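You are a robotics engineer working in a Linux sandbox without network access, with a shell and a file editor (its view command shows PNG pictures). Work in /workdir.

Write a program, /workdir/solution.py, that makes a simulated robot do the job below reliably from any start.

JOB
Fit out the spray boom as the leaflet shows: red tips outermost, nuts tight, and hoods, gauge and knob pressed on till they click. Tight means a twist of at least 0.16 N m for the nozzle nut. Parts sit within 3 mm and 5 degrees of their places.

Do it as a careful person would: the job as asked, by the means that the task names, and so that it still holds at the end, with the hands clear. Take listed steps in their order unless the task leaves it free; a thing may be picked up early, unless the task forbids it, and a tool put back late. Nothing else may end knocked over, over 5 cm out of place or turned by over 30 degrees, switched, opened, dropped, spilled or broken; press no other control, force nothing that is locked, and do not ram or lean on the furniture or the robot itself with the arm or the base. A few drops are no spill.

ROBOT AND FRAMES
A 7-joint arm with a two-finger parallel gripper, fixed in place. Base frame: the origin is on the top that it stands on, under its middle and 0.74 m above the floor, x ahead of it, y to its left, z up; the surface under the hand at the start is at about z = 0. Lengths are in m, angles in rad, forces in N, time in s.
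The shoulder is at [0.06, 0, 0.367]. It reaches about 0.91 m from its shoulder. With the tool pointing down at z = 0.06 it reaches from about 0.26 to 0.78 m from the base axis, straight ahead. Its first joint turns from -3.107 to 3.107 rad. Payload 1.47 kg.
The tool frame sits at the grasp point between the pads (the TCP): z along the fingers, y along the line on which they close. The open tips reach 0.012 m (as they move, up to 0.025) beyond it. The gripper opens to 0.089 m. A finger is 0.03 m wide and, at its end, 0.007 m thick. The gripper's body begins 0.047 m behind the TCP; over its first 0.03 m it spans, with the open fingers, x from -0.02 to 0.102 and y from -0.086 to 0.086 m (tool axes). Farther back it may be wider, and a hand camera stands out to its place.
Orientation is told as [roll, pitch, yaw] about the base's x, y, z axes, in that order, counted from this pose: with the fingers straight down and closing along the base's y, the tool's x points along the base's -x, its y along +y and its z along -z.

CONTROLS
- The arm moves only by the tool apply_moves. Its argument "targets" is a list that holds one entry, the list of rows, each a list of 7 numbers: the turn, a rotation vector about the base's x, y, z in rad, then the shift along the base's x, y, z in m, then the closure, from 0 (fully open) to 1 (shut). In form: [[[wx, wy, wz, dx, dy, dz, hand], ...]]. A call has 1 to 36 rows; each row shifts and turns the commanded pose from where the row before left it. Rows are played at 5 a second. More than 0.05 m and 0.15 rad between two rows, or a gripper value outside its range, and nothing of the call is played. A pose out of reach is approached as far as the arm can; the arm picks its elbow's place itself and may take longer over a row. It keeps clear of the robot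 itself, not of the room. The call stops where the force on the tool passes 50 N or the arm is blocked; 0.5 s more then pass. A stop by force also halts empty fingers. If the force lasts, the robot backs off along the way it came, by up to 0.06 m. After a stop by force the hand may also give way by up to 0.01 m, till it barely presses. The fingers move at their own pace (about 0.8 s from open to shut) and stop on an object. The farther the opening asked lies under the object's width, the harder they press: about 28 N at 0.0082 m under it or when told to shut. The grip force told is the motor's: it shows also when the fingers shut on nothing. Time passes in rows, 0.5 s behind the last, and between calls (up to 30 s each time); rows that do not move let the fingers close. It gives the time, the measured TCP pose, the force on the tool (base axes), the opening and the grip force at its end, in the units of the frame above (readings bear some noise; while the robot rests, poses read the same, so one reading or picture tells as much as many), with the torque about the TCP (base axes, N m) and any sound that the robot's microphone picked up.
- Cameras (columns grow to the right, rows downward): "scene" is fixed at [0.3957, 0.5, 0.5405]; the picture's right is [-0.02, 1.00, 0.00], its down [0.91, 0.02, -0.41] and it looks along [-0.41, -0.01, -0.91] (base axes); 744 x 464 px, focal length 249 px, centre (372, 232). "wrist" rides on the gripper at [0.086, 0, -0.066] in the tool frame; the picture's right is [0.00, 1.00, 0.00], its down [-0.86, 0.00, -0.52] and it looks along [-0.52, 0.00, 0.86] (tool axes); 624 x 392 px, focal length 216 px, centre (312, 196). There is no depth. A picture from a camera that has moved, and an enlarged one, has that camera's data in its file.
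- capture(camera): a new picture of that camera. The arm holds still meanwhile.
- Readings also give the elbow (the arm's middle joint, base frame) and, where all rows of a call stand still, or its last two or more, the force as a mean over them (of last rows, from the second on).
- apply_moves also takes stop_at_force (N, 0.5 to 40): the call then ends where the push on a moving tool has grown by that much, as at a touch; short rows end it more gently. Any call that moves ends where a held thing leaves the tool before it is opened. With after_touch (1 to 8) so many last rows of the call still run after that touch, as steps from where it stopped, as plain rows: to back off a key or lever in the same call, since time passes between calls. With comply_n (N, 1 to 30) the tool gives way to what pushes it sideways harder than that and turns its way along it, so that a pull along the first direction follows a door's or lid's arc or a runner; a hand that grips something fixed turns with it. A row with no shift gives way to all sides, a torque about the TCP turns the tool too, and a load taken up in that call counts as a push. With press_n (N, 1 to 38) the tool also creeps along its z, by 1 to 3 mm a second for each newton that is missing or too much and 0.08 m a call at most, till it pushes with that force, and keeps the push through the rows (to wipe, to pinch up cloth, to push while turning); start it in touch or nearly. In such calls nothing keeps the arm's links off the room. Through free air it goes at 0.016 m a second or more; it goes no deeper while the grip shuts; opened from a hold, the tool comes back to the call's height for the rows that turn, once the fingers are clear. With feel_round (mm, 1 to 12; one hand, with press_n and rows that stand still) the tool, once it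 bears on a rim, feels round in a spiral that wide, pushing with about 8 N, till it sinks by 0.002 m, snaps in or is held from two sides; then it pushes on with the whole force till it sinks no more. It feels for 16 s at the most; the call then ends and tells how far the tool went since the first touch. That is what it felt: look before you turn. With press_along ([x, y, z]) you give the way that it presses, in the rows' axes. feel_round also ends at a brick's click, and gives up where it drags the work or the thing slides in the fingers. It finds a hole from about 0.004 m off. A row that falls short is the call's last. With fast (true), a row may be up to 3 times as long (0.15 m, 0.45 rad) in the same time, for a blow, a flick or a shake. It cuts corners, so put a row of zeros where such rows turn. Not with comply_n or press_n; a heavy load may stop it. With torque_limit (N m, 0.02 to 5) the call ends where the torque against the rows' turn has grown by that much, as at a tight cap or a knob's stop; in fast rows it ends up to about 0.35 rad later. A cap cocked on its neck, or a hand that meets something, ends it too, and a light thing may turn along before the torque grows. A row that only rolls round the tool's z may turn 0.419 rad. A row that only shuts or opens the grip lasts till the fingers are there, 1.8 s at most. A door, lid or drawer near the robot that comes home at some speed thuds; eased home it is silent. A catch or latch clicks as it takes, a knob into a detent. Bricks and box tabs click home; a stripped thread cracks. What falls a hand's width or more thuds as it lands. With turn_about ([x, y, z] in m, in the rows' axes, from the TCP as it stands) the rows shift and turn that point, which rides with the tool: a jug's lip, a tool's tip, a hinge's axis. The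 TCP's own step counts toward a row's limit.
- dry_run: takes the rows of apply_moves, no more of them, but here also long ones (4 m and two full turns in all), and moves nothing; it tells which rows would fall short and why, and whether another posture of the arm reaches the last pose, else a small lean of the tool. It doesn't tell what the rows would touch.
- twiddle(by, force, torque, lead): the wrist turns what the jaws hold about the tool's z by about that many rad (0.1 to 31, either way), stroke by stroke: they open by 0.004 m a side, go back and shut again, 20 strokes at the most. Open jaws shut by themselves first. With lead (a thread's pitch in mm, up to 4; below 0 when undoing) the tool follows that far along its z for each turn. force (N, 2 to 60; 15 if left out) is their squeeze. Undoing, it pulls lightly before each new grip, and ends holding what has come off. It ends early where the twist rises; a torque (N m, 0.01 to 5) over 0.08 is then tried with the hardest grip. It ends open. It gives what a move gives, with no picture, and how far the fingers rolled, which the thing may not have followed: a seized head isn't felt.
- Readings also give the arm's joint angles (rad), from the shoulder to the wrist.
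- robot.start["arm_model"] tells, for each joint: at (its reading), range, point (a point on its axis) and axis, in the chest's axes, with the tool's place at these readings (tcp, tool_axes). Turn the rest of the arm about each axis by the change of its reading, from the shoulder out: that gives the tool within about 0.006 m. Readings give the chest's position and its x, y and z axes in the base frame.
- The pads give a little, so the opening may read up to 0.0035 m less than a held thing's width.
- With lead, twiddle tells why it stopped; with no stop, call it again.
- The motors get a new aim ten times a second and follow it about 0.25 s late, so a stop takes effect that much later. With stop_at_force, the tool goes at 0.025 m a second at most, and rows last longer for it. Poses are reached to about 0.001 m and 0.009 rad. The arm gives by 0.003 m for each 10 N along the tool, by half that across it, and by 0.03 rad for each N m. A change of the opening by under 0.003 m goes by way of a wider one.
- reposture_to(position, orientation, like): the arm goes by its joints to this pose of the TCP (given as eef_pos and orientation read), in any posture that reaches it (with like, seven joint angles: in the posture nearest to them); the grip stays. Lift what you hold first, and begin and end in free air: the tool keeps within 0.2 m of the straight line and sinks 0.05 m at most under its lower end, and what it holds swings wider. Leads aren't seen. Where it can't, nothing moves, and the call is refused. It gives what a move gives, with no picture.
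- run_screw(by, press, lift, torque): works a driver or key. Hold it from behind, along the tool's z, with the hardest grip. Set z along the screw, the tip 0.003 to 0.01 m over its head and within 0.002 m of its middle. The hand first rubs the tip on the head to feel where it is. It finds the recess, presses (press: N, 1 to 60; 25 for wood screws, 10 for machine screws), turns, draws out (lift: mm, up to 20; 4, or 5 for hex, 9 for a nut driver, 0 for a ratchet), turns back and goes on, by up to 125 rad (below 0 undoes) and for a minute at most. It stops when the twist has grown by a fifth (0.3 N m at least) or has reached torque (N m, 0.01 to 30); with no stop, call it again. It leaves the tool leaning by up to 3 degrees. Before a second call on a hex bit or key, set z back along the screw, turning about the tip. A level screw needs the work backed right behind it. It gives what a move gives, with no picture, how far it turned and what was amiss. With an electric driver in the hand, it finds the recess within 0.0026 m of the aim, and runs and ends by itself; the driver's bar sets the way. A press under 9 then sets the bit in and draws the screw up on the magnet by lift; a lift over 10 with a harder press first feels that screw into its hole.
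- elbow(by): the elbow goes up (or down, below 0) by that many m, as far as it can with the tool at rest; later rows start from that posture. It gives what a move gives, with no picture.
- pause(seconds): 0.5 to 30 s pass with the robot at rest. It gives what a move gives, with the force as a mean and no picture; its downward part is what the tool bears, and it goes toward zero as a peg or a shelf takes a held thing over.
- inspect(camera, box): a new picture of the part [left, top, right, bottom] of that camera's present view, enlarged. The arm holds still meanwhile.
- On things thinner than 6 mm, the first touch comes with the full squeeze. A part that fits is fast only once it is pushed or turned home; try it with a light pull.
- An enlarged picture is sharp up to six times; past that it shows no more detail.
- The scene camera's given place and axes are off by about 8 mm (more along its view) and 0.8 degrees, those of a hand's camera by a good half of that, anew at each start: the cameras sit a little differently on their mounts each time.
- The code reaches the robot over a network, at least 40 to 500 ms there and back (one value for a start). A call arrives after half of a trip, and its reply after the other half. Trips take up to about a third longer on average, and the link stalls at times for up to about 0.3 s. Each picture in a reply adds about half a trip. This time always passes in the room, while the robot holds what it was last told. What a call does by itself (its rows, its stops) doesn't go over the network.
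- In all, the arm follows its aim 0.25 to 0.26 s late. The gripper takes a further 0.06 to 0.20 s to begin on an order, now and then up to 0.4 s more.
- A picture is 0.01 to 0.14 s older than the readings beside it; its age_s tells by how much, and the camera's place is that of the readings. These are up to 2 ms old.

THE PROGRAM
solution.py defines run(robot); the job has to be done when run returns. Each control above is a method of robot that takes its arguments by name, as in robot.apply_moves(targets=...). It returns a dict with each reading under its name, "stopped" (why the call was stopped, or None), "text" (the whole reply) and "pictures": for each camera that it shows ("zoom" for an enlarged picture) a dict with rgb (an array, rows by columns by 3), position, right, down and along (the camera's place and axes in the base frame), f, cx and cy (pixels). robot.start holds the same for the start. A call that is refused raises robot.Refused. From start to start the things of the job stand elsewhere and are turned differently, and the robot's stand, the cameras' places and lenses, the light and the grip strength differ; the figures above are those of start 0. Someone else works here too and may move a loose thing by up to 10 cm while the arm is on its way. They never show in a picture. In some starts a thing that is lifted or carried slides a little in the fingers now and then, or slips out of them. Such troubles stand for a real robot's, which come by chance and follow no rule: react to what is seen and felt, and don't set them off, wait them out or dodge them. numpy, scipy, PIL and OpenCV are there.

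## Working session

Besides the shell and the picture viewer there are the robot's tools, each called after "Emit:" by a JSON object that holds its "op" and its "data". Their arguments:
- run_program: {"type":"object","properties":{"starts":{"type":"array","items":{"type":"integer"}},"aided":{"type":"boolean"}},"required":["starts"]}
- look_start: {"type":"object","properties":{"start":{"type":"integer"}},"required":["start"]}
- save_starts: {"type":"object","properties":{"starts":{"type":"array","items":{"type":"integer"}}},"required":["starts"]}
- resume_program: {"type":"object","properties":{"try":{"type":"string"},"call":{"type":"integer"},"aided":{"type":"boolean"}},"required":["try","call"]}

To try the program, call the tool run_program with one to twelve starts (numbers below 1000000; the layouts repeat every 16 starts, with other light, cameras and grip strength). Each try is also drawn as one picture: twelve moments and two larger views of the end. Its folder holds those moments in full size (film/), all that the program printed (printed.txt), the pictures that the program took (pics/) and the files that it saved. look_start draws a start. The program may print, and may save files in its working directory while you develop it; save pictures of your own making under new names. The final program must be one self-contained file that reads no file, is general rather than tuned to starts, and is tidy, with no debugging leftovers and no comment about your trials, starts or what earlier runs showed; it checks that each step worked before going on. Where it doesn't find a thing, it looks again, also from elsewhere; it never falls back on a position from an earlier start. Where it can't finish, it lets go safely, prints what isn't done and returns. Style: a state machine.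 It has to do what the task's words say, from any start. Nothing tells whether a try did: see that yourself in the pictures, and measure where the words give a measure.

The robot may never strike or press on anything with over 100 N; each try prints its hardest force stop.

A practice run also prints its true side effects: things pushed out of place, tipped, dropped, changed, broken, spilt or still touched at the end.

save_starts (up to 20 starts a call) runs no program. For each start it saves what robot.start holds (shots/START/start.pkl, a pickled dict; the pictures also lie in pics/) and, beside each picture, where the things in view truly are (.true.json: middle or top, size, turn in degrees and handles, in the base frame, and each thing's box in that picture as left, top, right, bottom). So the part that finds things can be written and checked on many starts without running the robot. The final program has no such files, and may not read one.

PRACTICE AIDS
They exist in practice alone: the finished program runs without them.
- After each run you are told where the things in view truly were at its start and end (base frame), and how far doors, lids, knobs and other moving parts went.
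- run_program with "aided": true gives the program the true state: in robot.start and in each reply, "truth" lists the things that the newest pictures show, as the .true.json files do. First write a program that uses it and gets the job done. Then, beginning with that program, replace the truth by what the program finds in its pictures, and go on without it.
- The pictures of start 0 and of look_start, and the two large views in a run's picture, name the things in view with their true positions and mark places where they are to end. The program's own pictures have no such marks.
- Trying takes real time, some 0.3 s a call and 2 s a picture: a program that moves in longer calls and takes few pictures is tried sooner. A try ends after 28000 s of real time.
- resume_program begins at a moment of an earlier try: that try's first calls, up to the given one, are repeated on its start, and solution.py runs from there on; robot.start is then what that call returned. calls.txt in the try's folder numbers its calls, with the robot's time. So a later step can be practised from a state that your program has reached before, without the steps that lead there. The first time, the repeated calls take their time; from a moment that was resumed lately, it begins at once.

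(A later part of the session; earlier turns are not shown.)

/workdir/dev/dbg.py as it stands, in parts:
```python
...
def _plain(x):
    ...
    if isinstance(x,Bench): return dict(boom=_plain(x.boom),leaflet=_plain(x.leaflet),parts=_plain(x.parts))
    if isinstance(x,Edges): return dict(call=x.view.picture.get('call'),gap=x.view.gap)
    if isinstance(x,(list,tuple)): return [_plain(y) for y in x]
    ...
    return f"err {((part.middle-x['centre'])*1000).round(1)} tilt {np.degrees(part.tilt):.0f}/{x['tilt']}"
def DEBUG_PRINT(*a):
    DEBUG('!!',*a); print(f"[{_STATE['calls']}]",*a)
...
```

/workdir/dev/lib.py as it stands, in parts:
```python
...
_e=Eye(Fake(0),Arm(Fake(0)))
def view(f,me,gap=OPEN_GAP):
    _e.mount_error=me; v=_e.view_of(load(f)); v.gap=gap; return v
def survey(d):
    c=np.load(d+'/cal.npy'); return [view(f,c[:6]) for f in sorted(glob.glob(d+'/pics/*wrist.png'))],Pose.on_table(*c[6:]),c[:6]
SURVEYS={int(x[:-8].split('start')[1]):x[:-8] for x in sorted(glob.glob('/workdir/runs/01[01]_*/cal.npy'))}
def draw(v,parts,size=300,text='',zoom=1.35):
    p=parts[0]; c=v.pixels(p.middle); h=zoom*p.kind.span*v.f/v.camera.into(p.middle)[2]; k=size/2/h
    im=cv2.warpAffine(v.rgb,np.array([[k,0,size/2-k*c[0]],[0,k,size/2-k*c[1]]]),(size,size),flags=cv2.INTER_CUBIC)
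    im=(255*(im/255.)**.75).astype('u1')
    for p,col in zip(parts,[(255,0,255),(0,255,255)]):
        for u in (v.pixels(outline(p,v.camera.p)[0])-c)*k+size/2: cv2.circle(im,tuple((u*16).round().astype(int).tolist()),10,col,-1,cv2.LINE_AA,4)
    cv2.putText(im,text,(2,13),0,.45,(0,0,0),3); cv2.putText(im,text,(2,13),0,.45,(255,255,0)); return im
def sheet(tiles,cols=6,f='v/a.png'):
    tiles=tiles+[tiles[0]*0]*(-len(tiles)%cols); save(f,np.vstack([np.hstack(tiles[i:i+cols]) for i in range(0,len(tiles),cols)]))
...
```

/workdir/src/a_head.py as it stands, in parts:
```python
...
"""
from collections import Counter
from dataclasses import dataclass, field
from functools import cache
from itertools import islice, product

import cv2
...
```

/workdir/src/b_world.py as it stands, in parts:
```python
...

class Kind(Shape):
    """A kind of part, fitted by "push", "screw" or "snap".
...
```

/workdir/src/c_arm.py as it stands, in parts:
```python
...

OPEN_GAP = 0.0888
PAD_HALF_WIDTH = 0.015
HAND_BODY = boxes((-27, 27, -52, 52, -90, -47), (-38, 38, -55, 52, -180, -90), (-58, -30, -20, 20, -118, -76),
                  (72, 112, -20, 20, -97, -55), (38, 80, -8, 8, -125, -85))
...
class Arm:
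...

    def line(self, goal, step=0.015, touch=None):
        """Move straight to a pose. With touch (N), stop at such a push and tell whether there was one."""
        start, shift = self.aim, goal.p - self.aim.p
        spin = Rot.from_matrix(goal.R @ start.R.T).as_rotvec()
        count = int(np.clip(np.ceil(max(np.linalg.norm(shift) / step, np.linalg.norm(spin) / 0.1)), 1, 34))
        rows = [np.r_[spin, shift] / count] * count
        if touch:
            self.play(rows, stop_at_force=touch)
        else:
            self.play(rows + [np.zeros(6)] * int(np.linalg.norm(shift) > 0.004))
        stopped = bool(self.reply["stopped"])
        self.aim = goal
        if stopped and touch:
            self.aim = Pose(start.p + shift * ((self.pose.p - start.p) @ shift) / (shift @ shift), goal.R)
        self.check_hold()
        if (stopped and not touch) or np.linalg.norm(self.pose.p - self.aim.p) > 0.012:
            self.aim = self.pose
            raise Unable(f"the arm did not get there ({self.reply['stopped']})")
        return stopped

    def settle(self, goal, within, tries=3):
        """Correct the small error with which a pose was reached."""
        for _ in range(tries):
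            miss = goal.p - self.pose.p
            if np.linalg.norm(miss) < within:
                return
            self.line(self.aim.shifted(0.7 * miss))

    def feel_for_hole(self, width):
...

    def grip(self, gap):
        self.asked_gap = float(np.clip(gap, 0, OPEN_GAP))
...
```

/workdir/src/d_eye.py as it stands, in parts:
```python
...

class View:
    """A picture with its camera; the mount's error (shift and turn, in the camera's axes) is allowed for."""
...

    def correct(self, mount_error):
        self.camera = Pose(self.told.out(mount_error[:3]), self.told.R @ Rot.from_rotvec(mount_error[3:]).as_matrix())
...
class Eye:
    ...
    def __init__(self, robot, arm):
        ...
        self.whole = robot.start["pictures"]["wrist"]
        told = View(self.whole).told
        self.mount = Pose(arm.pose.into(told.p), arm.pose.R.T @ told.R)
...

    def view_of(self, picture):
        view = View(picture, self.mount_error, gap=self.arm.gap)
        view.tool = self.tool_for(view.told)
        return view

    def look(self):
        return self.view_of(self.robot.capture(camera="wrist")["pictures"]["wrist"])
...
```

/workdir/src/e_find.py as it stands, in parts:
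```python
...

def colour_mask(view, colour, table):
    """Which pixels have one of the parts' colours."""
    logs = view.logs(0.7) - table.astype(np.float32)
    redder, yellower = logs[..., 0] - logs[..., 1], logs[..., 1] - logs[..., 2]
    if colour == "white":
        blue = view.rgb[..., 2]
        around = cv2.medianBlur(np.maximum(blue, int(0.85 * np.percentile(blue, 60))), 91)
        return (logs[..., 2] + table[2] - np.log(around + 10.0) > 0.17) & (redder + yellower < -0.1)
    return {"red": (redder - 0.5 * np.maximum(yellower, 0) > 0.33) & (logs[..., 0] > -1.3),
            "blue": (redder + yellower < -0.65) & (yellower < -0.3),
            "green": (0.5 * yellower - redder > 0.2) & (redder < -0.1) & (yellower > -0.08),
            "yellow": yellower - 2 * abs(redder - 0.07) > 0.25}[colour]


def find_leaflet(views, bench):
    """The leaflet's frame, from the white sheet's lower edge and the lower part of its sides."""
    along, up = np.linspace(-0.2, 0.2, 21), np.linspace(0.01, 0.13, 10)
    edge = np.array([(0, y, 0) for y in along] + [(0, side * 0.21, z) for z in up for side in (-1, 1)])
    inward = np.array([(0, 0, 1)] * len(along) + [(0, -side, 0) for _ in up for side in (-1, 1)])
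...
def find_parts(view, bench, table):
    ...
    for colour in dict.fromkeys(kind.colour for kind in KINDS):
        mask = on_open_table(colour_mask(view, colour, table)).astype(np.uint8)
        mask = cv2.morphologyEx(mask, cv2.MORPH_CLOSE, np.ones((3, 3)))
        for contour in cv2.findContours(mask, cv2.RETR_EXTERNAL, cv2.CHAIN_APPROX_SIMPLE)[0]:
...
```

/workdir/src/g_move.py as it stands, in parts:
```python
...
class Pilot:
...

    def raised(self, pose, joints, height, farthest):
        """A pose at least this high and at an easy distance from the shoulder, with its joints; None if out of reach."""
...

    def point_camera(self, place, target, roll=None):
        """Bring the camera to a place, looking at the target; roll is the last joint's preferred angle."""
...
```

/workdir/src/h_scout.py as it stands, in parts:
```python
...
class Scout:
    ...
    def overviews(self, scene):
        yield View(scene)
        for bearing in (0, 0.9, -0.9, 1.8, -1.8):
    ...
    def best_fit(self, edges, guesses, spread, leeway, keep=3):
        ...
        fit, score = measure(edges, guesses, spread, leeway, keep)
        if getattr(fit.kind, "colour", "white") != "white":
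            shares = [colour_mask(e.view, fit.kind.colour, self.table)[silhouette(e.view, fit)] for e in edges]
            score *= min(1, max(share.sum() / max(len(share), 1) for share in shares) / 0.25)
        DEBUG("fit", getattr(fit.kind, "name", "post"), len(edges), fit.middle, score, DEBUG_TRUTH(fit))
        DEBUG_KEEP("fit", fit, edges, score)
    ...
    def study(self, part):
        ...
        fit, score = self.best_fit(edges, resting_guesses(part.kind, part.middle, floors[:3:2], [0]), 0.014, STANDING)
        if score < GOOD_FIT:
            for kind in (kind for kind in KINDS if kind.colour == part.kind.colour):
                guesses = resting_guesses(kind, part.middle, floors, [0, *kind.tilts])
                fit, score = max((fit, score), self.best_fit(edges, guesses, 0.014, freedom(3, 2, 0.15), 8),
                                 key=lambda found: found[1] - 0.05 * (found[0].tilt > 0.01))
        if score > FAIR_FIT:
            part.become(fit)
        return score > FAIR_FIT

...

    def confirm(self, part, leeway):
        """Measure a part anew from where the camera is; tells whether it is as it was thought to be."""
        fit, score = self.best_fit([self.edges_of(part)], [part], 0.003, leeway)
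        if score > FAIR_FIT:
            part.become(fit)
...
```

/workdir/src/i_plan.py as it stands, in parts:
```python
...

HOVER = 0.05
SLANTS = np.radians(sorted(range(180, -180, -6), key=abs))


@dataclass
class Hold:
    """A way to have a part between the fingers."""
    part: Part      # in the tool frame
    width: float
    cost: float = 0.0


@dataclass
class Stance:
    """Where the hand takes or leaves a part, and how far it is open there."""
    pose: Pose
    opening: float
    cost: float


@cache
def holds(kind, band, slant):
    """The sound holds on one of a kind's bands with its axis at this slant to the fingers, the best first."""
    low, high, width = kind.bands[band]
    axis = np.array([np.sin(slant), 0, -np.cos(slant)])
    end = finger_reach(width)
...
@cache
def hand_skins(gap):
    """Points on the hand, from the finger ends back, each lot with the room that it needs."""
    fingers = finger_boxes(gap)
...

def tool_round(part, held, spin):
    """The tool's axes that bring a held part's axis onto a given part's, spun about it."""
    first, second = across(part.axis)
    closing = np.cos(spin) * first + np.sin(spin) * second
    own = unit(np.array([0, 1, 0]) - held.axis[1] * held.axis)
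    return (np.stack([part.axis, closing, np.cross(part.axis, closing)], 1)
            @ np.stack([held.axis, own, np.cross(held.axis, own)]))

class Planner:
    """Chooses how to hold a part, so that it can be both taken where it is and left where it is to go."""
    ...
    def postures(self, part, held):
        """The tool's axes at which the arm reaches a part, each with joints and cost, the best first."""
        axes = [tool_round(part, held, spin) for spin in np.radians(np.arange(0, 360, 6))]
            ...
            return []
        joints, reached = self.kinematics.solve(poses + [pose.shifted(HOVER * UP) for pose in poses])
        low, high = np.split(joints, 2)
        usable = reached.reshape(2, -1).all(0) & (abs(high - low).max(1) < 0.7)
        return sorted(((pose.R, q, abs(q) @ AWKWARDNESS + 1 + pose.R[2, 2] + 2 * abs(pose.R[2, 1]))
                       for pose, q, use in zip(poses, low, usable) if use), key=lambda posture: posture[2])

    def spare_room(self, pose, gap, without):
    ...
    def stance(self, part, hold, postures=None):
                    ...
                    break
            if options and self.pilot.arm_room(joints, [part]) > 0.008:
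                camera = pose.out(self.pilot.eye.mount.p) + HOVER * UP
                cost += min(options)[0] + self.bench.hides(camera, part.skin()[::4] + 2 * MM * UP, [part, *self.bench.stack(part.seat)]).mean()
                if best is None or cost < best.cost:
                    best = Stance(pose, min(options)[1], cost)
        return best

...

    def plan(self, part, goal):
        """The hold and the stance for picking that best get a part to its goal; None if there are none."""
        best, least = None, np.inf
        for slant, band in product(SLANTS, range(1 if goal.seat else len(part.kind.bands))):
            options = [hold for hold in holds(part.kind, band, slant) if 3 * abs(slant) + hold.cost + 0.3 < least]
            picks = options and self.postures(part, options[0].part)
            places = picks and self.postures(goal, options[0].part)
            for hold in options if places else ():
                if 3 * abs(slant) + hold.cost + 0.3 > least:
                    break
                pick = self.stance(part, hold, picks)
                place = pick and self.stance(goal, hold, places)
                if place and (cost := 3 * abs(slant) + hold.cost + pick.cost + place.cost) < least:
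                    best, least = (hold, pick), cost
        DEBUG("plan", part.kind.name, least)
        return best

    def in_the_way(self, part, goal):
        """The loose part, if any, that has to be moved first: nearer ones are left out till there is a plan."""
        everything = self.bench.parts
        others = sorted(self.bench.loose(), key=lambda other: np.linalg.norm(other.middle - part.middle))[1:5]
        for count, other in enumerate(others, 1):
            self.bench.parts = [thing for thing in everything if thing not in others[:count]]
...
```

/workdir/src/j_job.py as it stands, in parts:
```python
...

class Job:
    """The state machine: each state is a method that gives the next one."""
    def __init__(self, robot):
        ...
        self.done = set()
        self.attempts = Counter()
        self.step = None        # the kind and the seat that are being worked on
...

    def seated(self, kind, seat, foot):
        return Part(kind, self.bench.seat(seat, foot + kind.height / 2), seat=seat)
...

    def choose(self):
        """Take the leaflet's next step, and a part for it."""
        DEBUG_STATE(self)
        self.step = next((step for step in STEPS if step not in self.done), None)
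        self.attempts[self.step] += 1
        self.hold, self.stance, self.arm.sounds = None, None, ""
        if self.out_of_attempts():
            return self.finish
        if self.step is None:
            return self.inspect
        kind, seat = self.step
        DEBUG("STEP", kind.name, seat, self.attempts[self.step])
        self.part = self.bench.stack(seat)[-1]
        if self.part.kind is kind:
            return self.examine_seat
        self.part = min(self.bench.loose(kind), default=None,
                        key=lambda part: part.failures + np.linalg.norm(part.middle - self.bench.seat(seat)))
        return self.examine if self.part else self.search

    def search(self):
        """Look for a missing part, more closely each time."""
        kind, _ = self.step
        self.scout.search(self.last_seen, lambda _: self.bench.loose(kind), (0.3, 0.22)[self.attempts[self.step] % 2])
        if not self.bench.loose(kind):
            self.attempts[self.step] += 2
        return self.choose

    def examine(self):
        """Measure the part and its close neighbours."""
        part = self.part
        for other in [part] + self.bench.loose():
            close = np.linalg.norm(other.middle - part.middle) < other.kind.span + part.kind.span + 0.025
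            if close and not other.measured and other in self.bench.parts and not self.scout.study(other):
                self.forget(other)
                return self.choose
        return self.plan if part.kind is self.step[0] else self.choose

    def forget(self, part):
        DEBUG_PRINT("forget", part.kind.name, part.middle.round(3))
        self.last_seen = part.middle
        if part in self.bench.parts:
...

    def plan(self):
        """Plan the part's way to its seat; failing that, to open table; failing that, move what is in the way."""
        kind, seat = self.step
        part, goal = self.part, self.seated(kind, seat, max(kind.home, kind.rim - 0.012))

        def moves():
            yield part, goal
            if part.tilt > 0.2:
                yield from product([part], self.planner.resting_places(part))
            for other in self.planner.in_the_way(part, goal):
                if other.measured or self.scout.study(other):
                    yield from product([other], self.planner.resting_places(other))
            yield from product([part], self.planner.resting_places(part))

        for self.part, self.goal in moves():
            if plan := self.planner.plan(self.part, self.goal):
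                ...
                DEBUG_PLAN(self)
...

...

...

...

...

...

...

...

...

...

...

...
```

```bash
cd /workdir && cp -r src src_v1 && cd dev && python - <<'E'
from ed import *
cut('c','    def line(','    def grip(','''    def line(self, goal, step=0.015, touch=None):
        """Move straight to a pose. With touch (N), stop at such a push and tell whether there was one."""
        start, shift = self.aim, (goal.p - self.aim.p).round(ROW_DIGITS)
        spin = Rot.from_matrix(goal.R @ start.R.T).as_rotvec().round(ROW_DIGITS)
        count = int(np.clip(np.ceil(max(np.linalg.norm(shift) / step, np.linalg.norm(spin) / 0.1)), 1, 34))
        rows = list(np.diff(np.linspace(0, np.r_[spin, shift], count + 1).round(ROW_DIGITS), axis=0))
        if touch:
            self.play(rows, stop_at_force=touch)
        else:
            self.play(rows + [np.zeros(6)] * int(np.linalg.norm(shift) > 0.004))
        stopped = bool(self.reply["stopped"])
        share = (self.pose.p - start.p) @ shift / (shift @ shift + 1e-12) if stopped else 1
        self.aim = Pose(start.p + share * shift, Rot.from_rotvec(share * spin).as_matrix() @ start.R)
        self.check_hold()
        if (stopped and not touch) or np.linalg.norm(self.pose.p - self.aim.p) > 0.012:
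            self.aim = self.pose
            raise Unable(f"the arm did not get there ({self.reply['stopped']})")
        return stopped

    def settle(self, goal, within, tries=6):
        """Ask for a pose again till it is met closely: each order is followed with a small error of its own."""
        for _ in range(tries):
            miss = goal.p - self.pose.p
            if np.linalg.norm(miss) < within:
                return
            self.line(goal.shifted(0.5 * (miss + self.aim.p - goal.p)))

''')
sub('c','OPEN_GAP = 0.0888\n','OPEN_GAP = 0.0888\nROW_DIGITS = 4      # the robot rounds each row to so many decimals\n')
E
cd ..; cat dev/e9.py; cat runs/015_start7/log.txt | head -70; grep -h "stopped in row" -m3 runs/014_start38/calls.txt | head; sed -n 100,112p runs/014_start38/calls.txt | cut -c1-300
```

```text
def run(robot):
    robot=DEBUG_ROBOT(robot); j=Job(robot); j.locate(); arm=j.arm; B=j.bench; sc=j.scout
    V=[]
    for h in (.13,.2,.3):
        for y in (.16,.0):
            for roll in (2.6,1.3,0,-1.3,-2.6):
                # tool straight down, the rack in front of the fingers
                p=B.boom.out([-.115,y,h-.066+.03]); az=np.arctan2(p[1],p[0]-.06)
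                pose=Pose(p,turn(UP,az-roll-np.pi)@TOOL_DOWN); (q,),(ok,)=j.pilot.kinematics.solve([pose])
                if h==.13: pose=pose.shifted(.025*UP)
                try: j.pilot.travel(pose,q); arm.line(pose)
                except Unable as e: print(e); continue
                v=j.eye.look(); DEBUG_KEEP('view',v.picture['call'],arm.pose,arm.joints,pose)
    DEBUG_KEEP('cal',B,j.eye.mount_error)
    p=B.boom.out([0,.07,.14]); az=np.arctan2(p[1],p[0]-.06)
    pose=Pose(p,turn(UP,az-np.pi)@TOOL_DOWN); (q,),(ok,)=j.pilot.kinematics.solve([pose]); j.pilot.travel(pose,q); arm.line(pose)
    def rec(tag): DEBUG_KEEP(tag,arm.aim,arm.pose,arm.joints)
    for i in range(4): arm.line(arm.aim); rec('still')
    for tag,d,n in (('z-',[0,0,-.25],40),('z+',[0,0,.25],40),('x+',[.25,0,0],20),('x-',[-.25,0,0],20),('y+',[0,.25,0],20),('y-',[0,-.25,0],20),('Z-',[0,0,-2.5],4),('Z+',[0,0,2.5],4)):
        for i in range(n): arm.line(arm.aim.shifted(np.array(d)*MM)); rec(tag)
    for i in range(4): arm.line(arm.aim.shifted(-.0025*UP),step=.0005,touch=3); rec('G-')
[4 7] cradle [ 0.382 -0.276  0.   ] -1.5882 1.1061
[16 25] calibrate [    7.82    -0.69    -3.41    -5.59    -2.46   -13.2    381.22  -279.38 -1569.72] [(2, 0.16), (5, 0.25), (6, 0.08), (7, 0.03), (8, 0.03)]
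100 130.9 s reposture_to
101 133.2 s reposture_to
102 134.0 s apply_moves
103 134.1 s dry_run
104 134.2 s inspect
105 136.2 s apply_moves
106 137.2 s apply_moves
107 138.0 s apply_moves
108 138.8 s apply_moves
109 139.6 s apply_moves
110 143.0 s apply_moves
111 144.4 s apply_moves
112 146.2 s apply_moves
```

```bash
cd /workdir/dev && python - <<'E'
from ed import *
cut('d','class View:','    def correct(','''def camera_of(picture):
    axes = np.stack([picture["right"], picture["down"], picture["along"]], 1)
    return Pose(np.array(picture["position"], float), Rot.from_matrix(axes).as_matrix())


class View:
    """A picture with its camera; the mount's error (shift and turn, in the camera's axes) is allowed for."""

    def __init__(self, picture, told, mount_error=np.zeros(6), tool=None, gap=OPEN_GAP):
        self.told, self.tool, self.gap = told, tool, gap
        DEBUG_VIEW(self, picture)
        self.rgb = np.asarray(picture["rgb"])
        self.f = picture["f"]
        self.centre = np.array([picture["cx"], picture["cy"]]) - 0.5
        self.size = np.array(self.rgb.shape[1::-1])
        self.correct(mount_error)

''')
sub('d','told = View(self.whole).told','told = camera_of(self.whole)')
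cut('d','    def view_of(','    def look(','''    def view_of(self, picture):
        """The camera's pose is taken from the tool's, so that what is seen agrees with where the fingers go."""
        tool = self.arm.pose
        return View(picture, Pose(tool.out(self.mount.p), tool.R @ self.mount.R), self.mount_error, tool, self.arm.gap)

''')
sub('h','yield View(scene)','yield View(scene, camera_of(scene))')
sub('dbg.py',"return dict(call=x.view.picture.get('call'),gap=x.view.gap)","return x.view.n")
sub('dbg.py',"def DEBUG_PRINT","""def DEBUG_VIEW(v,p):
    v.n=p.get('call')
    if v.n: DEBUG_KEEP('pic',v.n,v.told,v.tool,v.gap,_STATE.get('truth'))
def DEBUG_PRINT""")
open('lib.py','a').write('''
def view(f,me,gap=OPEN_GAP):
    p=load(f); c=camera_of(p); return View(p,c,me,_e.tool_for(c),gap)
class Run:
    def __init__(s,d):
        s.d=d; s.K=keep(d); s.P=pics(d); s.pic={k[2]:k for k in s.K if k[1]=='pic'}
        m=[k for k in s.K if k[1]=='map'][0]; s.B,s.me,s.table=m[2:5]
    def view(s,n):
        k=s.pic[n]; v=View(load(s.P[n]),k[3],s.me,k[4],k[5]); t=k[6] or []
        v.truth=t.get('things',[]) if isinstance(t,dict) else t; v.n=n; v.call=k[0]; return v
    def of(s,tag): return [k for k in s.K if k[1]==tag]
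    def bench(s,call): return [k for k in s.K if k[1] in('map','state') and k[0]<=call][-1][2]
''')
E
cd ..; python - <<'E'
import json,glob
for f in glob.glob('shots/4/pics/*.true.json'):
    for t in json.load(open(f))['things']:
        if t.get('tilt',0)>5: print(t)
E
```

```text
{'name': 'gauze strainer', 'centre': [0.385, -0.162, 0.018], 'size': [0.017, 0.017, 0.025], 'yaw': -138.0, 'tilt': 21, 'foot_top_z': [0.003, 0.034], 'box': [308, 91, 322, 105]}
{'name': 'red spray tip', 'centre': [0.274, -0.12, 0.007], 'size': [0.016, 0.016, 0.02], 'yaw': -2.0, 'tilt': 104, 'foot_top_z': [-0.006, 0.02], 'box': [340, 0, 357, 10]}
{'name': 'gauze strainer', 'centre': [0.385, -0.162, 0.018], 'size': [0.017, 0.017, 0.025], 'yaw': -138.0, 'tilt': 21, 'foot_top_z': [0.003, 0.034], 'box': [324, 226, 329, 234]}
{'name': 'red spray tip', 'centre': [0.274, -0.12, 0.007], 'size': [0.016, 0.016, 0.02], 'yaw': -2.0, 'tilt': 104, 'foot_top_z': [-0.006, 0.02]}
```

```bash
cd /workdir/dev && python - <<'E'
from ed import *
cut('i','HOVER = 0.05','@dataclass\nclass Stance','''HOVER = 0.05
SLANTS = np.radians(np.arange(-174, 181, 6))
ASKEW = np.radians(12)      # a part that is only pushed in finds its seat at this tilt
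LEAN_COST = 1.2


@dataclass
class Hold:
    """A way to have a part between the fingers."""
    part: Part          # in the tool frame
    width: float
    cost: float = 0.0
    askew: float = 0.0  # the tilt at which the part is to go into its seat

    def squared(self):
        """The hold to go by at the goal."""
        kind, axis = self.part.kind, turn([0, 1, 0], self.askew) @ self.part.axis
        middle = self.part.at(0) + (kind.height / 2 - kind.radius * abs(self.askew)) * axis
        return Hold(Part(kind, middle, axis), self.width)


''')
sub('i','''    low, high, width = kind.bands[band]
''','''    if band is None:
        return end_holds(kind, slant)
    low, high, width = kind.bands[band]
''')
sub('i','''@cache
def hand_skins''','''def end_holds(kind, slant):
    """Holds on a part's two ends, for getting it away from a wall that it lies along."""
    axis = np.array([0, np.sin(slant), -np.cos(slant)])
    if abs(axis[1]) < 0.95 or np.ptp(Part(kind, np.zeros(3), axis).skin()[:, 1]) > kind.height + 1.5 * MM:
        return []
    return [Hold(Part(kind, np.array([aside * MM, 0, finger_reach(kind.height) - depth * kind.radius]), axis),
                 kind.height, 2.5 + 0.08 * abs(aside) - depth)
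            for aside in (0, 6, -6, 11, -11) for depth in (0.5, 0.3)]


@cache
def hand_skins''')
cut('i','def tool_round','class Planner','''def tool_round(part, held, spin):
    """The tool's axes that bring a held part's axis onto a given part's, spun about it."""
    return np.stack([*across(part.axis), part.axis], 1) @ turn(UP, spin) @ np.stack([*across(held.axis), held.axis])


''')
sub('i','''        return sorted(((pose.R, q, abs(q) @ AWKWARDNESS + 1 + pose.R[2, 2] + 2 * abs(pose.R[2, 1]))
                       for pose, q, use in zip(poses, low, usable) if use), key=lambda posture: posture[2])
''','''        leans = np.array([angle_between(pose.R[:, 2], -UP) for pose in poses])
        costs = abs(low) @ AWKWARDNESS + LEAN_COST * leans + 1 - np.cos(leans) + [2 * abs(pose.R[2, 1]) for pose in poses]
        return [(poses[n].R, low[n], costs[n]) for n in np.argsort(costs) if usable[n]]
''')
cut('i','    def plan(','    def in_the_way','''    def plan(self, part, goal):
        """The hold and the stance for picking that best get a part to its goal; None if there are none."""
        kind = part.kind
        bands = [0] if goal.seat else [*range(len(kind.bands)), None]
        askews = [0, ASKEW] if goal.seat and kind.fitting == "push" else [0]
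        ways = [(LEAN_COST * (abs(abs(slant) - part.tilt) + abs(abs(slant) - askew - goal.tilt)), slant, band, askew)
                for slant, band, askew in product(SLANTS, bands, askews) if abs(slant) >= askew]
        best, least = None, np.inf
        for leaning, slant, band, askew in sorted(ways, key=lambda way: way[0]):
            options = [Hold(hold.part, hold.width, hold.cost + 6 * askew, np.sign(slant) * askew)
                       for hold in holds(kind, band, slant) if leaning + hold.cost + 6 * askew + 0.3 < least]
            picks = options and self.postures(part, options[0].part)
            places = picks and self.postures(goal, options[0].squared().part)
            for hold in options if places else ():
                pick = leaning + hold.cost + 0.3 < least and self.stance(part, hold, picks)
                place = pick and self.stance(goal, hold.squared(), places)
                if place and (cost := hold.cost + pick.cost + place.cost) < least:
                    best, least = (hold, pick), cost
        DEBUG("plan", kind.name, least)
        return best

''')
E
cd ..; cat > dev/t20.py <<'E'
from t11 import *
for d in ['runs/013_start36','runs/013_start37','runs/013_start43']:
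    B,pil,P=setup(d); n=int(d.split('start')[1])
    K=keep(d)
    t=[p for p in truth(n) if p.t['tilt']>90][0]
    fits=[k for k in K if k[1]=='fit' and np.linalg.norm(k[2].middle-t.middle)<.005]
    print(d,t.t,set(k[1] for k in K),[(k[2].axis,k[-1]) for k in fits])
E
python dev/t20.py; cat dev/t10.py | head -30
```

```text
runs/013_start36 {'name': 'red spray tip', 'centre': [0.274, -0.119, 0.007], 'size': [0.016, 0.016, 0.02], 'yaw': -2.0, 'tilt': 104, 'foot_top_z': [-0.006, 0.02]} {'study', 'map'} []
runs/013_start37 {'name': 'red spray tip', 'centre': [0.335, -0.024, 0.007], 'size': [0.016, 0.016, 0.02], 'yaw': 69.0, 'tilt': 104, 'foot_top_z': [-0.006, 0.02], 'box': [287, 20, 301, 38]} {'study', 'map'} []
runs/013_start43 {'name': 'red spray tip', 'centre': [0.274, 0.24, 0.007], 'size': [0.016, 0.016, 0.02], 'yaw': -98.0, 'tilt': 104, 'foot_top_z': [-0.003, 0.018], 'box': [237, 291, 244, 299]} {'study', 'map'} []
from lib import *
tiles=[]; sc={}
for d in sorted(glob.glob('runs/013_*')):
    K=keep(d); _,_,B,me,tc=K[0]; F=pics(d)
    for (_,_,p,es),bp in zip(K[1:],B.parts):
        E=[Edges(view(F[e['call']],me),B,[bp]) for e in es]; k=p.kind; n=kname(k).replace('RED_','').replace('BLUE_','')
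        if p.seat:
            q,s=measure(E[:2],[p],.003,freedom(3,.01,1e-4)); q2,s2=q,0
        else:
            q,s=measure(E[:2],resting_guesses(k,p.middle,[0],[0]),.014,freedom(3,.01,1e-4))
            q2,s2=measure(E[:2],resting_guesses(k,p.middle,[0],np.delete(k.tilts,1)),.012,freedom(3,.3,.02),4)
        q3,s3=refine(E[:2],q,freedom(3,3,.2))
        q4,s4=refine(E[2:],q,freedom(3,.01,1e-4))
        sc.setdefault(n,[]).append([s,s-s2,s3-s,np.degrees(q3.tilt),(q3.middle[2]-q.middle[2])*1e3,s4,np.linalg.norm(q4.middle-q.middle)*1e3,np.linalg.norm(p.middle-q.middle)*1e3])
        if s-s2<.1 or s<.55 and not p.seat or q3.tilt>.08:
            q5,s5=measure(E[:2],resting_guesses(k,p.middle,[0,.006],[0,*k.tilts]),.012,freedom(3,2,.15),6)
            print(d[5:],n,round(s,2),round(s2,2),round(s5,2),round(np.degrees(q5.tilt)),q5.middle)
            tiles+=[draw(e.view,[q5],208,f'{d[-2:]} {s:.2f} {s5:.2f}') for e in E]
print('score, margin, gain free, tilt free, dz, s3rd, d3rd, dcoarse')
for n,v in sc.items(): print(n,*[np.percentile(c,[5,50,95]).round(2) for c in np.array(v).T])
sheet(tiles[:36],9)
```

```bash
cd /workdir; cat > dev/t20.py <<'E'
from t11 import *
def tilted(d):
    B,pil,P=setup(d); n=int(d.split('start')[1])
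    K=keep(d); me=K[0][3]; F=pics(d); out=[]
    for t in [p for p in truth(n) if p.t['tilt']>10]:
        for (_,_,p,es),bp in zip(K[1:],B.parts):
            if np.linalg.norm(p.middle-t.middle)<.012:
                E=[Edges(view(F[e['call']],me),B,[bp]) for e in es]; k=p.kind
                q,s=measure(E[:2],resting_guesses(k,p.middle,[0,.006],[0,*k.tilts]),.012,freedom(3,2,.15),6)
                bp.become(q); out.append(bp)
    return B,pil,P,out
def show2(P,r,g):
    if not r: return 'NONE'
    s=P.stance(g,r[0].squared()); q,_=P.kinematics.solve([s.pose])
    return show(r)+f' askew {np.degrees(r[0].askew):.0f} | lean {np.degrees(np.arccos(-s.pose.R[2,2])):.0f} dir {s.pose.R[:,2]@P.bench.boom.R} cost {s.cost:.2f} q {q[0].round(1)}'
if __name__=='__main__':
  for d in ['runs/013_start36','runs/013_start37','runs/013_start43']:
    B,pil,P,out=tilted(d)
    for p in out:
        print(d,p.kind.name,B.boom.into(p.middle),p.axis@B.boom.R,'robot',B.boom.into([.06,0,0]))
        for seat in ('nozzle 1','nozzle 4'):
            t=time.time(); g=goal(B,p.kind,seat); r=P.plan(p,g); print('   ',seat,show2(P,r,g),round(time.time()-t,1))
E
python dev/t20.py
```

```text
runs/013_start36 strainer [-0.1175  0.1048  0.0185] [-0.3464  0.1218  0.9301] robot [-0.2793 -0.2203  0.    ]
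  # plan strainer 1.0777
    nozzle 1 slant -18 foot [ 7.   0.  17.5] hc 0.04 lean 4 play 12 cost 0.54 askew -0 | lean 18 dir [-0.309   0.0001 -0.9511] cost 0.50 q [-1.5  0.2  0.   2.6  0.   0.7  0. ] 1.6
  # plan strainer 1.0798
    nozzle 4 slant -18 foot [ 7.   0.  17.5] hc 0.04 lean 4 play 12 cost 0.54 askew -0 | lean 18 dir [-0.1546 -0.2676 -0.9511] cost 0.50 q [-0.6  0.7 -0.   1.7 -0.   1.1 -0. ] 1.2
runs/013_start36 red tip [-0.1603 -0.0059  0.0072] [-0.9139 -0.3314 -0.2346] robot [-0.2793 -0.2203  0.    ]
  # plan red tip inf
    nozzle 1 NONE 2.5
  # plan red tip 7.4015
    nozzle 4 slant 102 foot [-26.   0.  -4.] hc 2.95 lean 6 play 12 cost 0.75 askew 12 | lean 90 dir [ 0.9134 -0.407  -0.    ] cost 3.70 q [ 0.1  1.2 -0.2  1.5 -1.1  1.6  2.7] 2.2
runs/013_start37 red tip [-0.0765 -0.01    0.0071] [ 0.976   0.0076 -0.2174] robot [-0.2878 -0.1885  0.    ]
  # plan red tip 6.6233
    nozzle 1 slant 102 foot [-26.   0.  -5.] hc 2.76 lean 1 play 12 cost 0.09 askew 12 | lean 90 dir [ 0.7774 -0.629  -0.    ] cost 3.78 q [ 0.4  0.9 -0.1  2.7 -1.4  1.4 -2.8] 2.2
  # plan red tip 6.4396
    nozzle 4 slant 102 foot [-26.   0.  -5.] hc 2.76 lean 1 play 12 cost 0.09 askew 12 | lean 90 dir [ 0.7074 -0.7068 -0.    ] cost 3.59 q [ 0.8  1.3 -0.2  1.2 -0.9  1.9  2.6] 2.3
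runs/013_start43 red tip [-0.0557  0.0096  0.0067] [-0.9565  0.1512 -0.2495] robot [-0.2693 -0.2295  0.    ]
  # plan red tip inf
    nozzle 1 NONE 2.2
  # plan red tip 7.9656
    nozzle 4 slant 102 foot [-26.   0.  -5.] hc 2.76 lean 2 play 12 cost 1.63 askew 12 | lean 90 dir [ 0.6693 -0.743  -0.    ] cost 3.58 q [ 1.5  1.6 -0.2  0.7 -0.9  2.1  2.4] 2.1
```

```bash
cd /workdir/dev && python - <<'E'
from ed import *
# ---- pilot
sub('a','from functools import cache\n','from functools import cache\nfrom heapq import heappop, heappush\n')
sub('a','from collections import Counter\n','')
cut('g','    def raised(','    def point_camera','''    def above(self, pose, joints):
        """Higher poses, straight above and at an easy distance from the shoulder, each with its joints."""
        foot = self.kinematics.points[0] * [1, 1, 0]
        offset = pose.p * [1, 1, 0] - foot
        upright = Rot.align_vectors([-UP], [pose.R[:, 2]])[0].as_matrix() @ pose.R
        poses = [pose.shifted(rise * UP) for rise in (0.04, 0.1)]
        for height, nearest, farthest in ((0.18, 0.22, 0.7), (0.25, 0.3, 0.6), (0.32, 0.36, 0.42), (0.45, 0.45, 0.52)):
            place = foot + np.clip(np.linalg.norm(offset), nearest, farthest) * unit(offset) + max(height, pose.p[2]) * UP
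            poses.append(Pose(place, pose.R if height < 0.3 else upright))
        postures, reached = self.kinematics.solve(poses, joints)
        return [(pose, posture) for pose, posture, use in zip(poses, postures, reached) if use]

    def route(self, start, end, load):
        """The shortest clear chain of poses with their joints from one to another, by way of higher ones."""
        if self.way_is_clear(start[1], end[1], load):
            return [end]
        stops = [start, end, *self.above(*start), *self.above(*end)]
        postures = np.array([joints for _, joints in stops])
        apart = abs(postures[:, None] - postures).max(2) + 0.3
        frontier, reached = [(apart[0, n] + apart[n, 1], apart[0, n], [0, n]) for n in range(2, len(stops))], {0}
        frontier.sort()
        while frontier:
            _, length, chain = heappop(frontier)
            before, last = chain[-2:]
            if last not in reached and self.way_is_clear(postures[before], postures[last], load):
                if last == 1:
                    return [stops[n] for n in chain[1:]]
                reached.add(last)
                for n in range(len(stops)):
                    heappush(frontier, (length + apart[last, n] + apart[n, 1] * (n != 1), length + apart[last, n], [*chain, n]))
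        raise Unable("no clear way for the arm")

    def travel(self, goal, joints, load=None):
        for stop in self.route((self.arm.pose, self.arm.joints), (goal, joints), load):
            self.swing(*stop)

''')
# ---- colour
sub('b','class Kind(Shape)','class Kind(Shape)')
cut('e','def colour_mask','def find_leaflet','''def colour_mask(view, colour, table):
    """Which pixels have one of the parts' colours."""
    logs = view.logs(0.7) - table.astype(np.float32)
    redder, yellower = logs[..., 0] - logs[..., 1], logs[..., 1] - logs[..., 2]
    return {"red": (redder - 0.5 * np.maximum(yellower, 0) > 0.33) & (logs[..., 0] > -1.3),
            "blue": (redder + yellower < -0.65) & (yellower < -0.3),
            "green": (0.5 * yellower - redder > 0.2) & (redder < -0.1) & (yellower > -0.08),
            "yellow": yellower - 2 * abs(redder - 0.07) > 0.25,
            "white": (redder + yellower < -0.1) & (logs[..., 2] > 0.05)}[colour]


def bright_spots(view):
    blue = view.rgb[..., 2]
    around = cv2.medianBlur(np.maximum(blue, int(0.85 * np.percentile(blue, 60))), 91)
    return view.logs(0.7)[..., 2] - np.log(around + 10.0) > 0.17


''')
sub('e','''        mask = on_open_table(colour_mask(view, colour, table)).astype(np.uint8)
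''','''        mask = colour_mask(view, colour, table) & (colour != "white" or bright_spots(view))
        mask = on_open_table(mask).astype(np.uint8)
''')
cut('h','        if getattr(fit.kind, "colour"','        DEBUG("fit"','''        if isinstance(fit.kind, Kind):
            shares = [colour_mask(e.view, fit.kind.colour, self.table)[silhouette(e.view, fit)] for e in edges]
            score *= min(1, max(share.sum() / max(len(share), 1) for share in shares) / 0.25)
''')
sub('h','''        if score < GOOD_FIT:
            for kind in (kind for kind in KINDS if kind.colour == part.kind.colour):
                guesses = resting_guesses(kind, part.middle, floors, [0, *kind.tilts])
                fit, score = max((fit, score), self.best_fit(edges, guesses, 0.014, freedom(3, 2, 0.15), 8),
                                 key=lambda found: found[1] - 0.05 * (found[0].tilt > 0.01))
        if score > FAIR_FIT:
            part.become(fit)
''','''        for kind in sorted((kind for kind in KINDS if kind.colour == part.kind.colour), key=lambda kind: kind is not part.kind):
            if score < (GOOD_FIT if kind is part.kind else FAIR_FIT):
                guesses = resting_guesses(kind, part.middle, floors, [0, *kind.tilts])
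                fit, score = max((fit, score), self.best_fit(edges, guesses, 0.014, freedom(3, 2, 0.15), 8),
                                 key=lambda found: found[1] - 0.05 * (found[0].tilt > 0.01))
        if score > FAIR_FIT:
            part.become(fit, measured=fit.kind is part.kind)
''')
sub('h','''    def confirm(self, part, leeway):
        """Measure a part anew from where the camera is; tells whether it is as it was thought to be."""
        fit, score = self.best_fit([self.edges_of(part)], [part], 0.003, leeway)
''','''    def confirm(self, part, leeway, others=()):
        """Measure a part anew from where the camera is; tells whether it is as thought, or like one of the others."""
        fit, score = self.best_fit([self.edges_of(part)], [part, *others], 0.003, leeway)
''')
# ---- job
cut('j','STEPS =','class Job','''NOZZLE_SEATS = [f"nozzle {n}" for n in (1, 2, 3, 4)]
LEAFLET = {STRAINER: NOZZLE_SEATS, RED_TIP: NOZZLE_SEATS[::3], BLUE_TIP: NOZZLE_SEATS[1:3], NUT: NOZZLE_SEATS,
           HOOD: NOZZLE_SEATS, GAUGE: ["tee"], KNOB: ["tap"]}
STEPS = [(kind, seat) for kind, seats in LEAFLET.items() for seat in seats]
ATTEMPTS_PER_STEP = 14
SQUEEZE = 0.008         # how far under a part's width the fingers are asked to close
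FEATHER_TOUCH, LIGHT_TOUCH, FIRM_TOUCH, SNAP_FORCE = 2.5, 4, 8, 25
NUT_TORQUE, NUT_PITCH = 0.25, 2
NUDGES = [0.55 * MM * np.sqrt(n) * level(2.4 * n) for n in range(12)]   # a widening spiral


''')
cut('j','        self.attempts = Counter()','    def seated','''        self.attempts = 0       # since the last step was done
        self.inspections = 0
        self.kind = self.part = self.goal = self.hold = self.stance = None
        self.last_seen = None   # where a part went missing

    def run(self):
        state = self.locate
        while state:
            DEBUG("==", state.__name__)
            try:
                state = state()
            except (Slipped, Unable) as trouble:
                DEBUG("TROUBLE", repr(trouble), self.arm.pose.p, self.arm.gap)
                DEBUG_PRINT(state.__name__, self.part and self.part.kind.name, repr(trouble))
                self.attempts += 1
                state = None if state == self.finish else self.finish if self.attempts > ATTEMPTS_PER_STEP else self.recover
        missing = [f"{kind.name} on {seat}" for kind, seat in STEPS if (kind, seat) not in self.done]
        print("Not done: " + ", ".join(missing) if missing else "The boom is fitted out.")

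    def open_seats(self, kind):
        return [seat for seat in LEAFLET[kind] if (kind, seat) not in self.done]

''')
cut('j','    def choose(','    def forget','''    def choose(self):
        """Take the leaflet's next step."""
        DEBUG_STATE(self)
        self.kind = next((kind for kind in LEAFLET if self.open_seats(kind)), None)
        self.attempts += 1
        self.hold, self.stance, self.arm.sounds = None, None, ""
        if self.attempts > ATTEMPTS_PER_STEP:
            return self.finish
        if self.kind is None:
            return self.inspect
        DEBUG("STEP", self.kind.name, self.open_seats(self.kind), self.attempts)
        for seat in self.open_seats(self.kind):
            self.part = self.bench.stack(seat)[-1]
            if self.part.kind is self.kind:
                return self.examine_seat
        return self.examine if self.bench.loose(self.kind) else self.search

    def search(self):
        """Look for a missing part, from another height each time."""
        self.scout.search(self.last_seen, lambda _: self.bench.loose(self.kind), (0.3, 0.22)[self.attempts % 2])
        if not self.bench.loose(self.kind):
            self.attempts += 4
        return self.choose

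    def examine(self):
        """Measure the step's parts, take the most awkward one while most seats are open, and measure its neighbours."""
        def measure_all(parts):
            for part in parts:
                if not part.measured and part in self.bench.parts and not self.scout.study(part):
                    self.forget(part)

        measure_all(self.bench.loose(self.kind))
        self.part = part = min((part for part in self.bench.loose(self.kind) if part.measured), default=None,
                               key=lambda part: 2 * part.failures - part.tilt)
        if part:
            measure_all([other for other in self.bench.loose()
                         if np.linalg.norm(other.middle - part.middle) < other.kind.span + part.kind.span + 0.025])
        return self.plan if part in self.bench.parts and part.measured else self.choose

''')
cut('j','    def plan(','    def approach','''    def plan(self):
        """Plan the part's way to a seat; failing that, to open table; failing that, move what is in the way."""
        part, kind, planner = self.part, self.kind, self.planner
        goals = [self.seated(kind, seat, max(kind.home, kind.rim - 0.012)) for seat in self.open_seats(kind)]

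        def moves():
            yield from product([part], sorted(goals, key=lambda goal: np.linalg.norm(goal.middle - part.middle)))
            rests = list(planner.resting_places(part))
            if part.tilt > 0.2:
                yield from ((part, rest) for rest in rests if rest.tilt < 0.01 or planner.leads_on(part, rest, goals))
            for other in planner.in_the_way(part, goals + rests[::4]):
                if other.measured or self.scout.study(other):
                    yield from product([other], planner.resting_places(other))
            yield from product([part], rests)

        for self.part, self.goal in moves():
            if plan := planner.plan(self.part, self.goal):
                self.hold, self.stance = plan
                DEBUG_PLAN(self)
                return self.approach
        part.failures, part.measured = part.failures + 1, False
        raise Unable("no way to grip the part")

''')
cut('i','    def in_the_way',None,'''    def possible_without(self, absent, part, goals):
        everything = self.bench.parts
        self.bench.parts = [thing for thing in everything if thing not in absent]
        possible = any(self.plan(part, goal) for goal in goals)
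        self.bench.parts = everything
        return possible

    def leads_on(self, part, rest, goals):
        """Whether the part could be taken from a resting place to one of the goals."""
        return self.possible_without([part], rest, goals)

    def in_the_way(self, part, goals):
        """The loose part, if any, that has to be moved first: nearer ones are left out till there is a plan."""
        others = sorted(self.bench.loose(), key=lambda other: np.linalg.norm(other.middle - part.middle))[1:5]
        if not self.possible_without(others, part, goals):
            return []
        return [next(other for n, other in enumerate(others, 1) if self.possible_without(others[:n], part, goals))]
''')
sub('j','arm.settle(stance.pose, 0.6 * MM)','arm.settle(stance.pose, 0.7 * MM)')
sub('j','''        self.hold = Hold(Part(part.kind, held.middle * [1, 0, 1], unit(held.axis * [1, 0, 1])), width)
''','''        axis = unit(np.array([held.axis[0], self.hold.part.axis[1], held.axis[2]]))
        self.hold.part = Part(part.kind, held.middle * [1, 0, 1], axis)
''')
sub('j','stance = self.planner.stance(self.goal, self.hold)','stance = self.planner.stance(self.goal, self.hold.squared())')
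sub('j','''[:, 2].min())
        return self.align''','''[:, 2].min())
        return self.align if top else self.set_down''')
cut('j','    def align(','    def set_down','''    def align(self):
        """See how the part sits in the fingers and where the seat is, and bring them in line."""
        arm, goal = self.arm, self.goal
        guess = self.hold.part.out_of(arm.pose)
        top = self.bench.stack(goal.seat)[-1]
        view = self.eye.look_at((guess.middle + top.middle) / 2, guess.kind.span + 0.025)
        DEBUG_HELD(self, guess)
        leeway = freedom(1.5, 0.2, 0.02)
        fit, score = measure([Edges(view, self.bench, [])], [guess], 0.006, leeway)
        DEBUG("in hand", (fit.middle - guess.middle) @ arm.pose.R * 1000, np.degrees(fit.axis @ arm.pose.R - guess.axis @ arm.pose.R), score, DEBUG_TRUTH(fit))
        DEBUG_KEEP("held", fit, [Edges(view, self.bench, [])], score, guess)
        self.bench.parts.append(guess)
        self.scout.measure_seat(goal.seat, [Edges(view, self.bench, [top])])
        self.bench.parts.remove(guess)
        goal.middle = self.bench.seat(goal.seat, goal.middle[2])
        axes = self.stance.pose.R
        self.stance.pose = Pose(goal.middle - axes @ self.hold.squared().part.middle, axes)
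        return self.insert

    def insert(self):
        """Lower the part into its seat; where it catches on the rim, try again a little aside."""
        arm, kind, pose = self.arm, self.kind, self.stance.pose
        top = self.bench.stack(self.goal.seat)[-1]

        def foot(tool):
            return tool.out(self.hold.part.at(0))[2]

        def foot_to(height, step, force):
            return arm.line(pose.shifted((height - foot(pose)) * UP), step=step, touch=force)

        foot_to(top.at(top.kind.height)[2] + 0.008, 0.004, LIGHT_TOUCH)
        for nudge in NUDGES:
            pose = self.stance.pose.shifted(nudge)
            foot_to(kind.rim + 0.0025, 0.002, FEATHER_TOUCH)
            foot_to(kind.rim - 0.0035, 0.0006, FEATHER_TOUCH)
            DEBUG("foot", foot(arm.pose), (arm.pose.p - self.stance.pose.p)[:2] * 1000, arm.reply["force"])
            if foot(arm.pose) < kind.rim - 1.4 * MM:
                break
        else:
            raise Unable("the part does not go in")
        DEBUG_NUDGE(kind, nudge)
        if kind.fitting == "snap":
            foot_to(kind.home - 0.010, 0.002, SNAP_FORCE)
        else:
            foot_to(kind.home - 0.002, 0.0015, LIGHT_TOUCH)
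        DEBUG("foot", foot(arm.pose), arm.reply["force"])
        return self.release

''')
sub('j','''        return self.judge if self.scout.confirm(self.part, freedom(0.7, 2, 0.02)) else self.examine_seat
''','''        home = self.seated(self.kind, self.part.seat, self.kind.home)
        return self.judge if self.scout.confirm(self.part, freedom(0.7, 2, 0.02), [home]) else self.examine_seat
''')
sub('j','for _ in range(2))','for _ in range(3))')
sub('j','arm.settle(stance.pose, 0.4 * MM)','arm.settle(stance.pose, 0.6 * MM)')
cut('j','    def accept','    # ---- trouble','''    def accept(self):
        self.part.become(self.seated(self.kind, self.part.seat, self.kind.home))
        self.done.add((self.kind, self.part.seat))
        self.attempts = 0
        return self.choose

''')
sub('j','''        return self.finish if len(self.done) == len(STEPS) else self.choose''','''        self.inspections += 1
        return self.finish if len(self.done) == len(STEPS) or self.inspections > 2 else self.choose''')
sub('j','''        rests = self.planner.resting''','''        self.hold.askew = 0
        rests = self.planner.resting''')
open('dbg.py','a').write('''def DEBUG_NUDGE(k,n):
    i=round((np.linalg.norm(n)/.00055)**2)
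    if i>1: DEBUG_PRINT('nudges',k.name,i)
''')
E
cd ..; cat > dev/t21.py <<'E'
from t20 import *
# routes between all stances
for d in sorted(glob.glob('runs/013_*')):
    B,pil,P,out=tilted(d); S=[]; t0=time.time()
    for p in B.loose():
        for seat in LEAFLET[p.kind][::-1]:
            g=goal(B,p.kind,seat); r=P.plan(p,g)
            if r: break
        if not r: print(d,'no plan',p.kind.name); continue
        pair=[]
        for s in (r[1],P.stance(g,r[0].squared())):
            pose=s.pose.shifted(HOVER*UP); (q,),(ok,)=pil.kinematics.solve([pose]); pair.append((pose,q))
        S.append((p,r[0],pair))
    t1=time.time(); n=[]; prev=(pil.arm.pose,pil.arm.joints)
    for p,h,(a,b) in S:
        pil.arm.gap=h.width+.012
        for x,y,l in ((prev,a,None),(a,b,h.part)):
            try: n.append(len(pil.route(x,y,l)))
            except Unable: print(d,'no way',p.kind.name,x[1].round(2),y[1].round(2),pil.rooms_along(x[1],y[1],l).round(3))
        prev=b
    print(d,np.bincount(n),round(t1-t0),round(time.time()-t1))
E
python dev/t21.py | grep -v '# plan'
```

```text
runs/013_start0 [ 0 24 12] 4 2
runs/013_start19 no way red tip [0.34 0.5  0.   1.9  0.   0.73 0.02] [-0.2   0.03 -0.01  2.99 -0.64  0.72 -0.12] [ 0.05   0.05   0.047  0.048  0.05   0.05   0.038  0.03   0.027  0.02   0.021  0.03   0.022  0.017  0.018  0.012  0.004 -0.     0.012  0.025  0.025  0.024  0.016  0.015  0.012  0.015  0.022  0.025
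  0.032  0.015 -0.002]
runs/013_start19 [ 0 21 13  1] 11 3
runs/013_start36 [ 0 24 12] 6 2
runs/013_start37 [ 0 17 18  1] 5 4
runs/013_start38 [ 0 21 13  2] 3 2
runs/013_start41 no plan red tip
runs/013_start41 no way hood [0.43 0.52 0.   1.86 0.   0.87 0.01] [-0.76  0.37 -0.    2.3  -0.    0.48  0.08] [ 0.05   0.05   0.05   0.05   0.05   0.05   0.05   0.044  0.026  0.009 -0.002 -0.013 -0.014 -0.015 -0.016 -0.017 -0.023 -0.028 -0.026 -0.02  -0.022 -0.023 -0.02  -0.019 -0.017 -0.004 -0.004 -0.003]
runs/013_start41 [ 0 18 12  3] 12 5
runs/013_start43 [ 0 19 17] 4 4
runs/013_start46 [ 0 25 11] 3 1
```

```bash
cd /workdir/dev && python - <<'E'
from ed import *
sub('i','return [(poses[n].R, low[n], costs[n])','return [(poses[n].R, (low[n], high[n]), costs[n])')
sub('i','''each with joints and cost, the best first."""''','''each with the joints there and above and the cost."""''')
sub('i','poses + [pose.shifted(HOVER * UP) for pose in poses]','poses + [pose.shifted(HOVER * way_out(pose)) for pose in poses]')
sub('i','''            if options and self.pilot.arm_room(joints, [part]) > 0.008:
                camera = pose.out(self.pilot.eye.mount.p) + HOVER * UP
                cost += min(options)[0] + self.bench.hides(camera, part.skin()[::4] + 2 * MM * UP, [part, *self.bench.stack(part.seat)]).mean()
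                if best is None or cost < best.cost:
                    best = Stance(pose, min(options)[1], cost)
''','''            if not options or min(self.pilot.arm_room(q, [part]) for q in joints) < 0.008:
                continue
            risk, opening = min(options)
            way = [pose.shifted(share * HOVER * way_out(pose)) for share in (1, 0.5)]
            hidden = self.bench.hides(way[0].out(self.pilot.eye.mount.p), part.skin()[::4] + 2 * MM * UP,
                                      [part, *self.bench.stack(part.seat or "")])
            cost += risk + hidden.mean()
            if (best is None or cost < best.cost) and all(self.spare_room(above, opening, [part]) > 0 for above in way):
                best = Stance(pose, opening, cost)
''')
E
cd ..; python dev/t21.py | grep -v '# plan'
```

```text
runs/013_start0 [ 0 24 12] 5 2
runs/013_start19 no plan red tip
runs/013_start19 [ 0 20 13  1] 18 3
runs/013_start36 [ 0 24 12] 7 2
runs/013_start37 [ 0 17 18  1] 5 4
runs/013_start38 [ 0 21 13  2] 3 2
runs/013_start41 no plan red tip
runs/013_start41 no way hood [0.43 0.52 0.   1.86 0.   0.87 0.01] [-0.76  0.37 -0.    2.3  -0.    0.48  0.29] [ 0.05   0.05   0.05   0.05   0.05   0.05   0.05   0.041  0.022  0.005 -0.006 -0.012 -0.014 -0.015 -0.016 -0.017 -0.019 -0.021 -0.024 -0.02  -0.022 -0.024 -0.029 -0.027 -0.02  -0.003  0.     0.007]
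runs/013_start41 [ 0 18 13  2] 12 5
runs/013_start43 [ 0 19 17] 4 4
runs/013_start46 [ 0 25 11] 3 1
```

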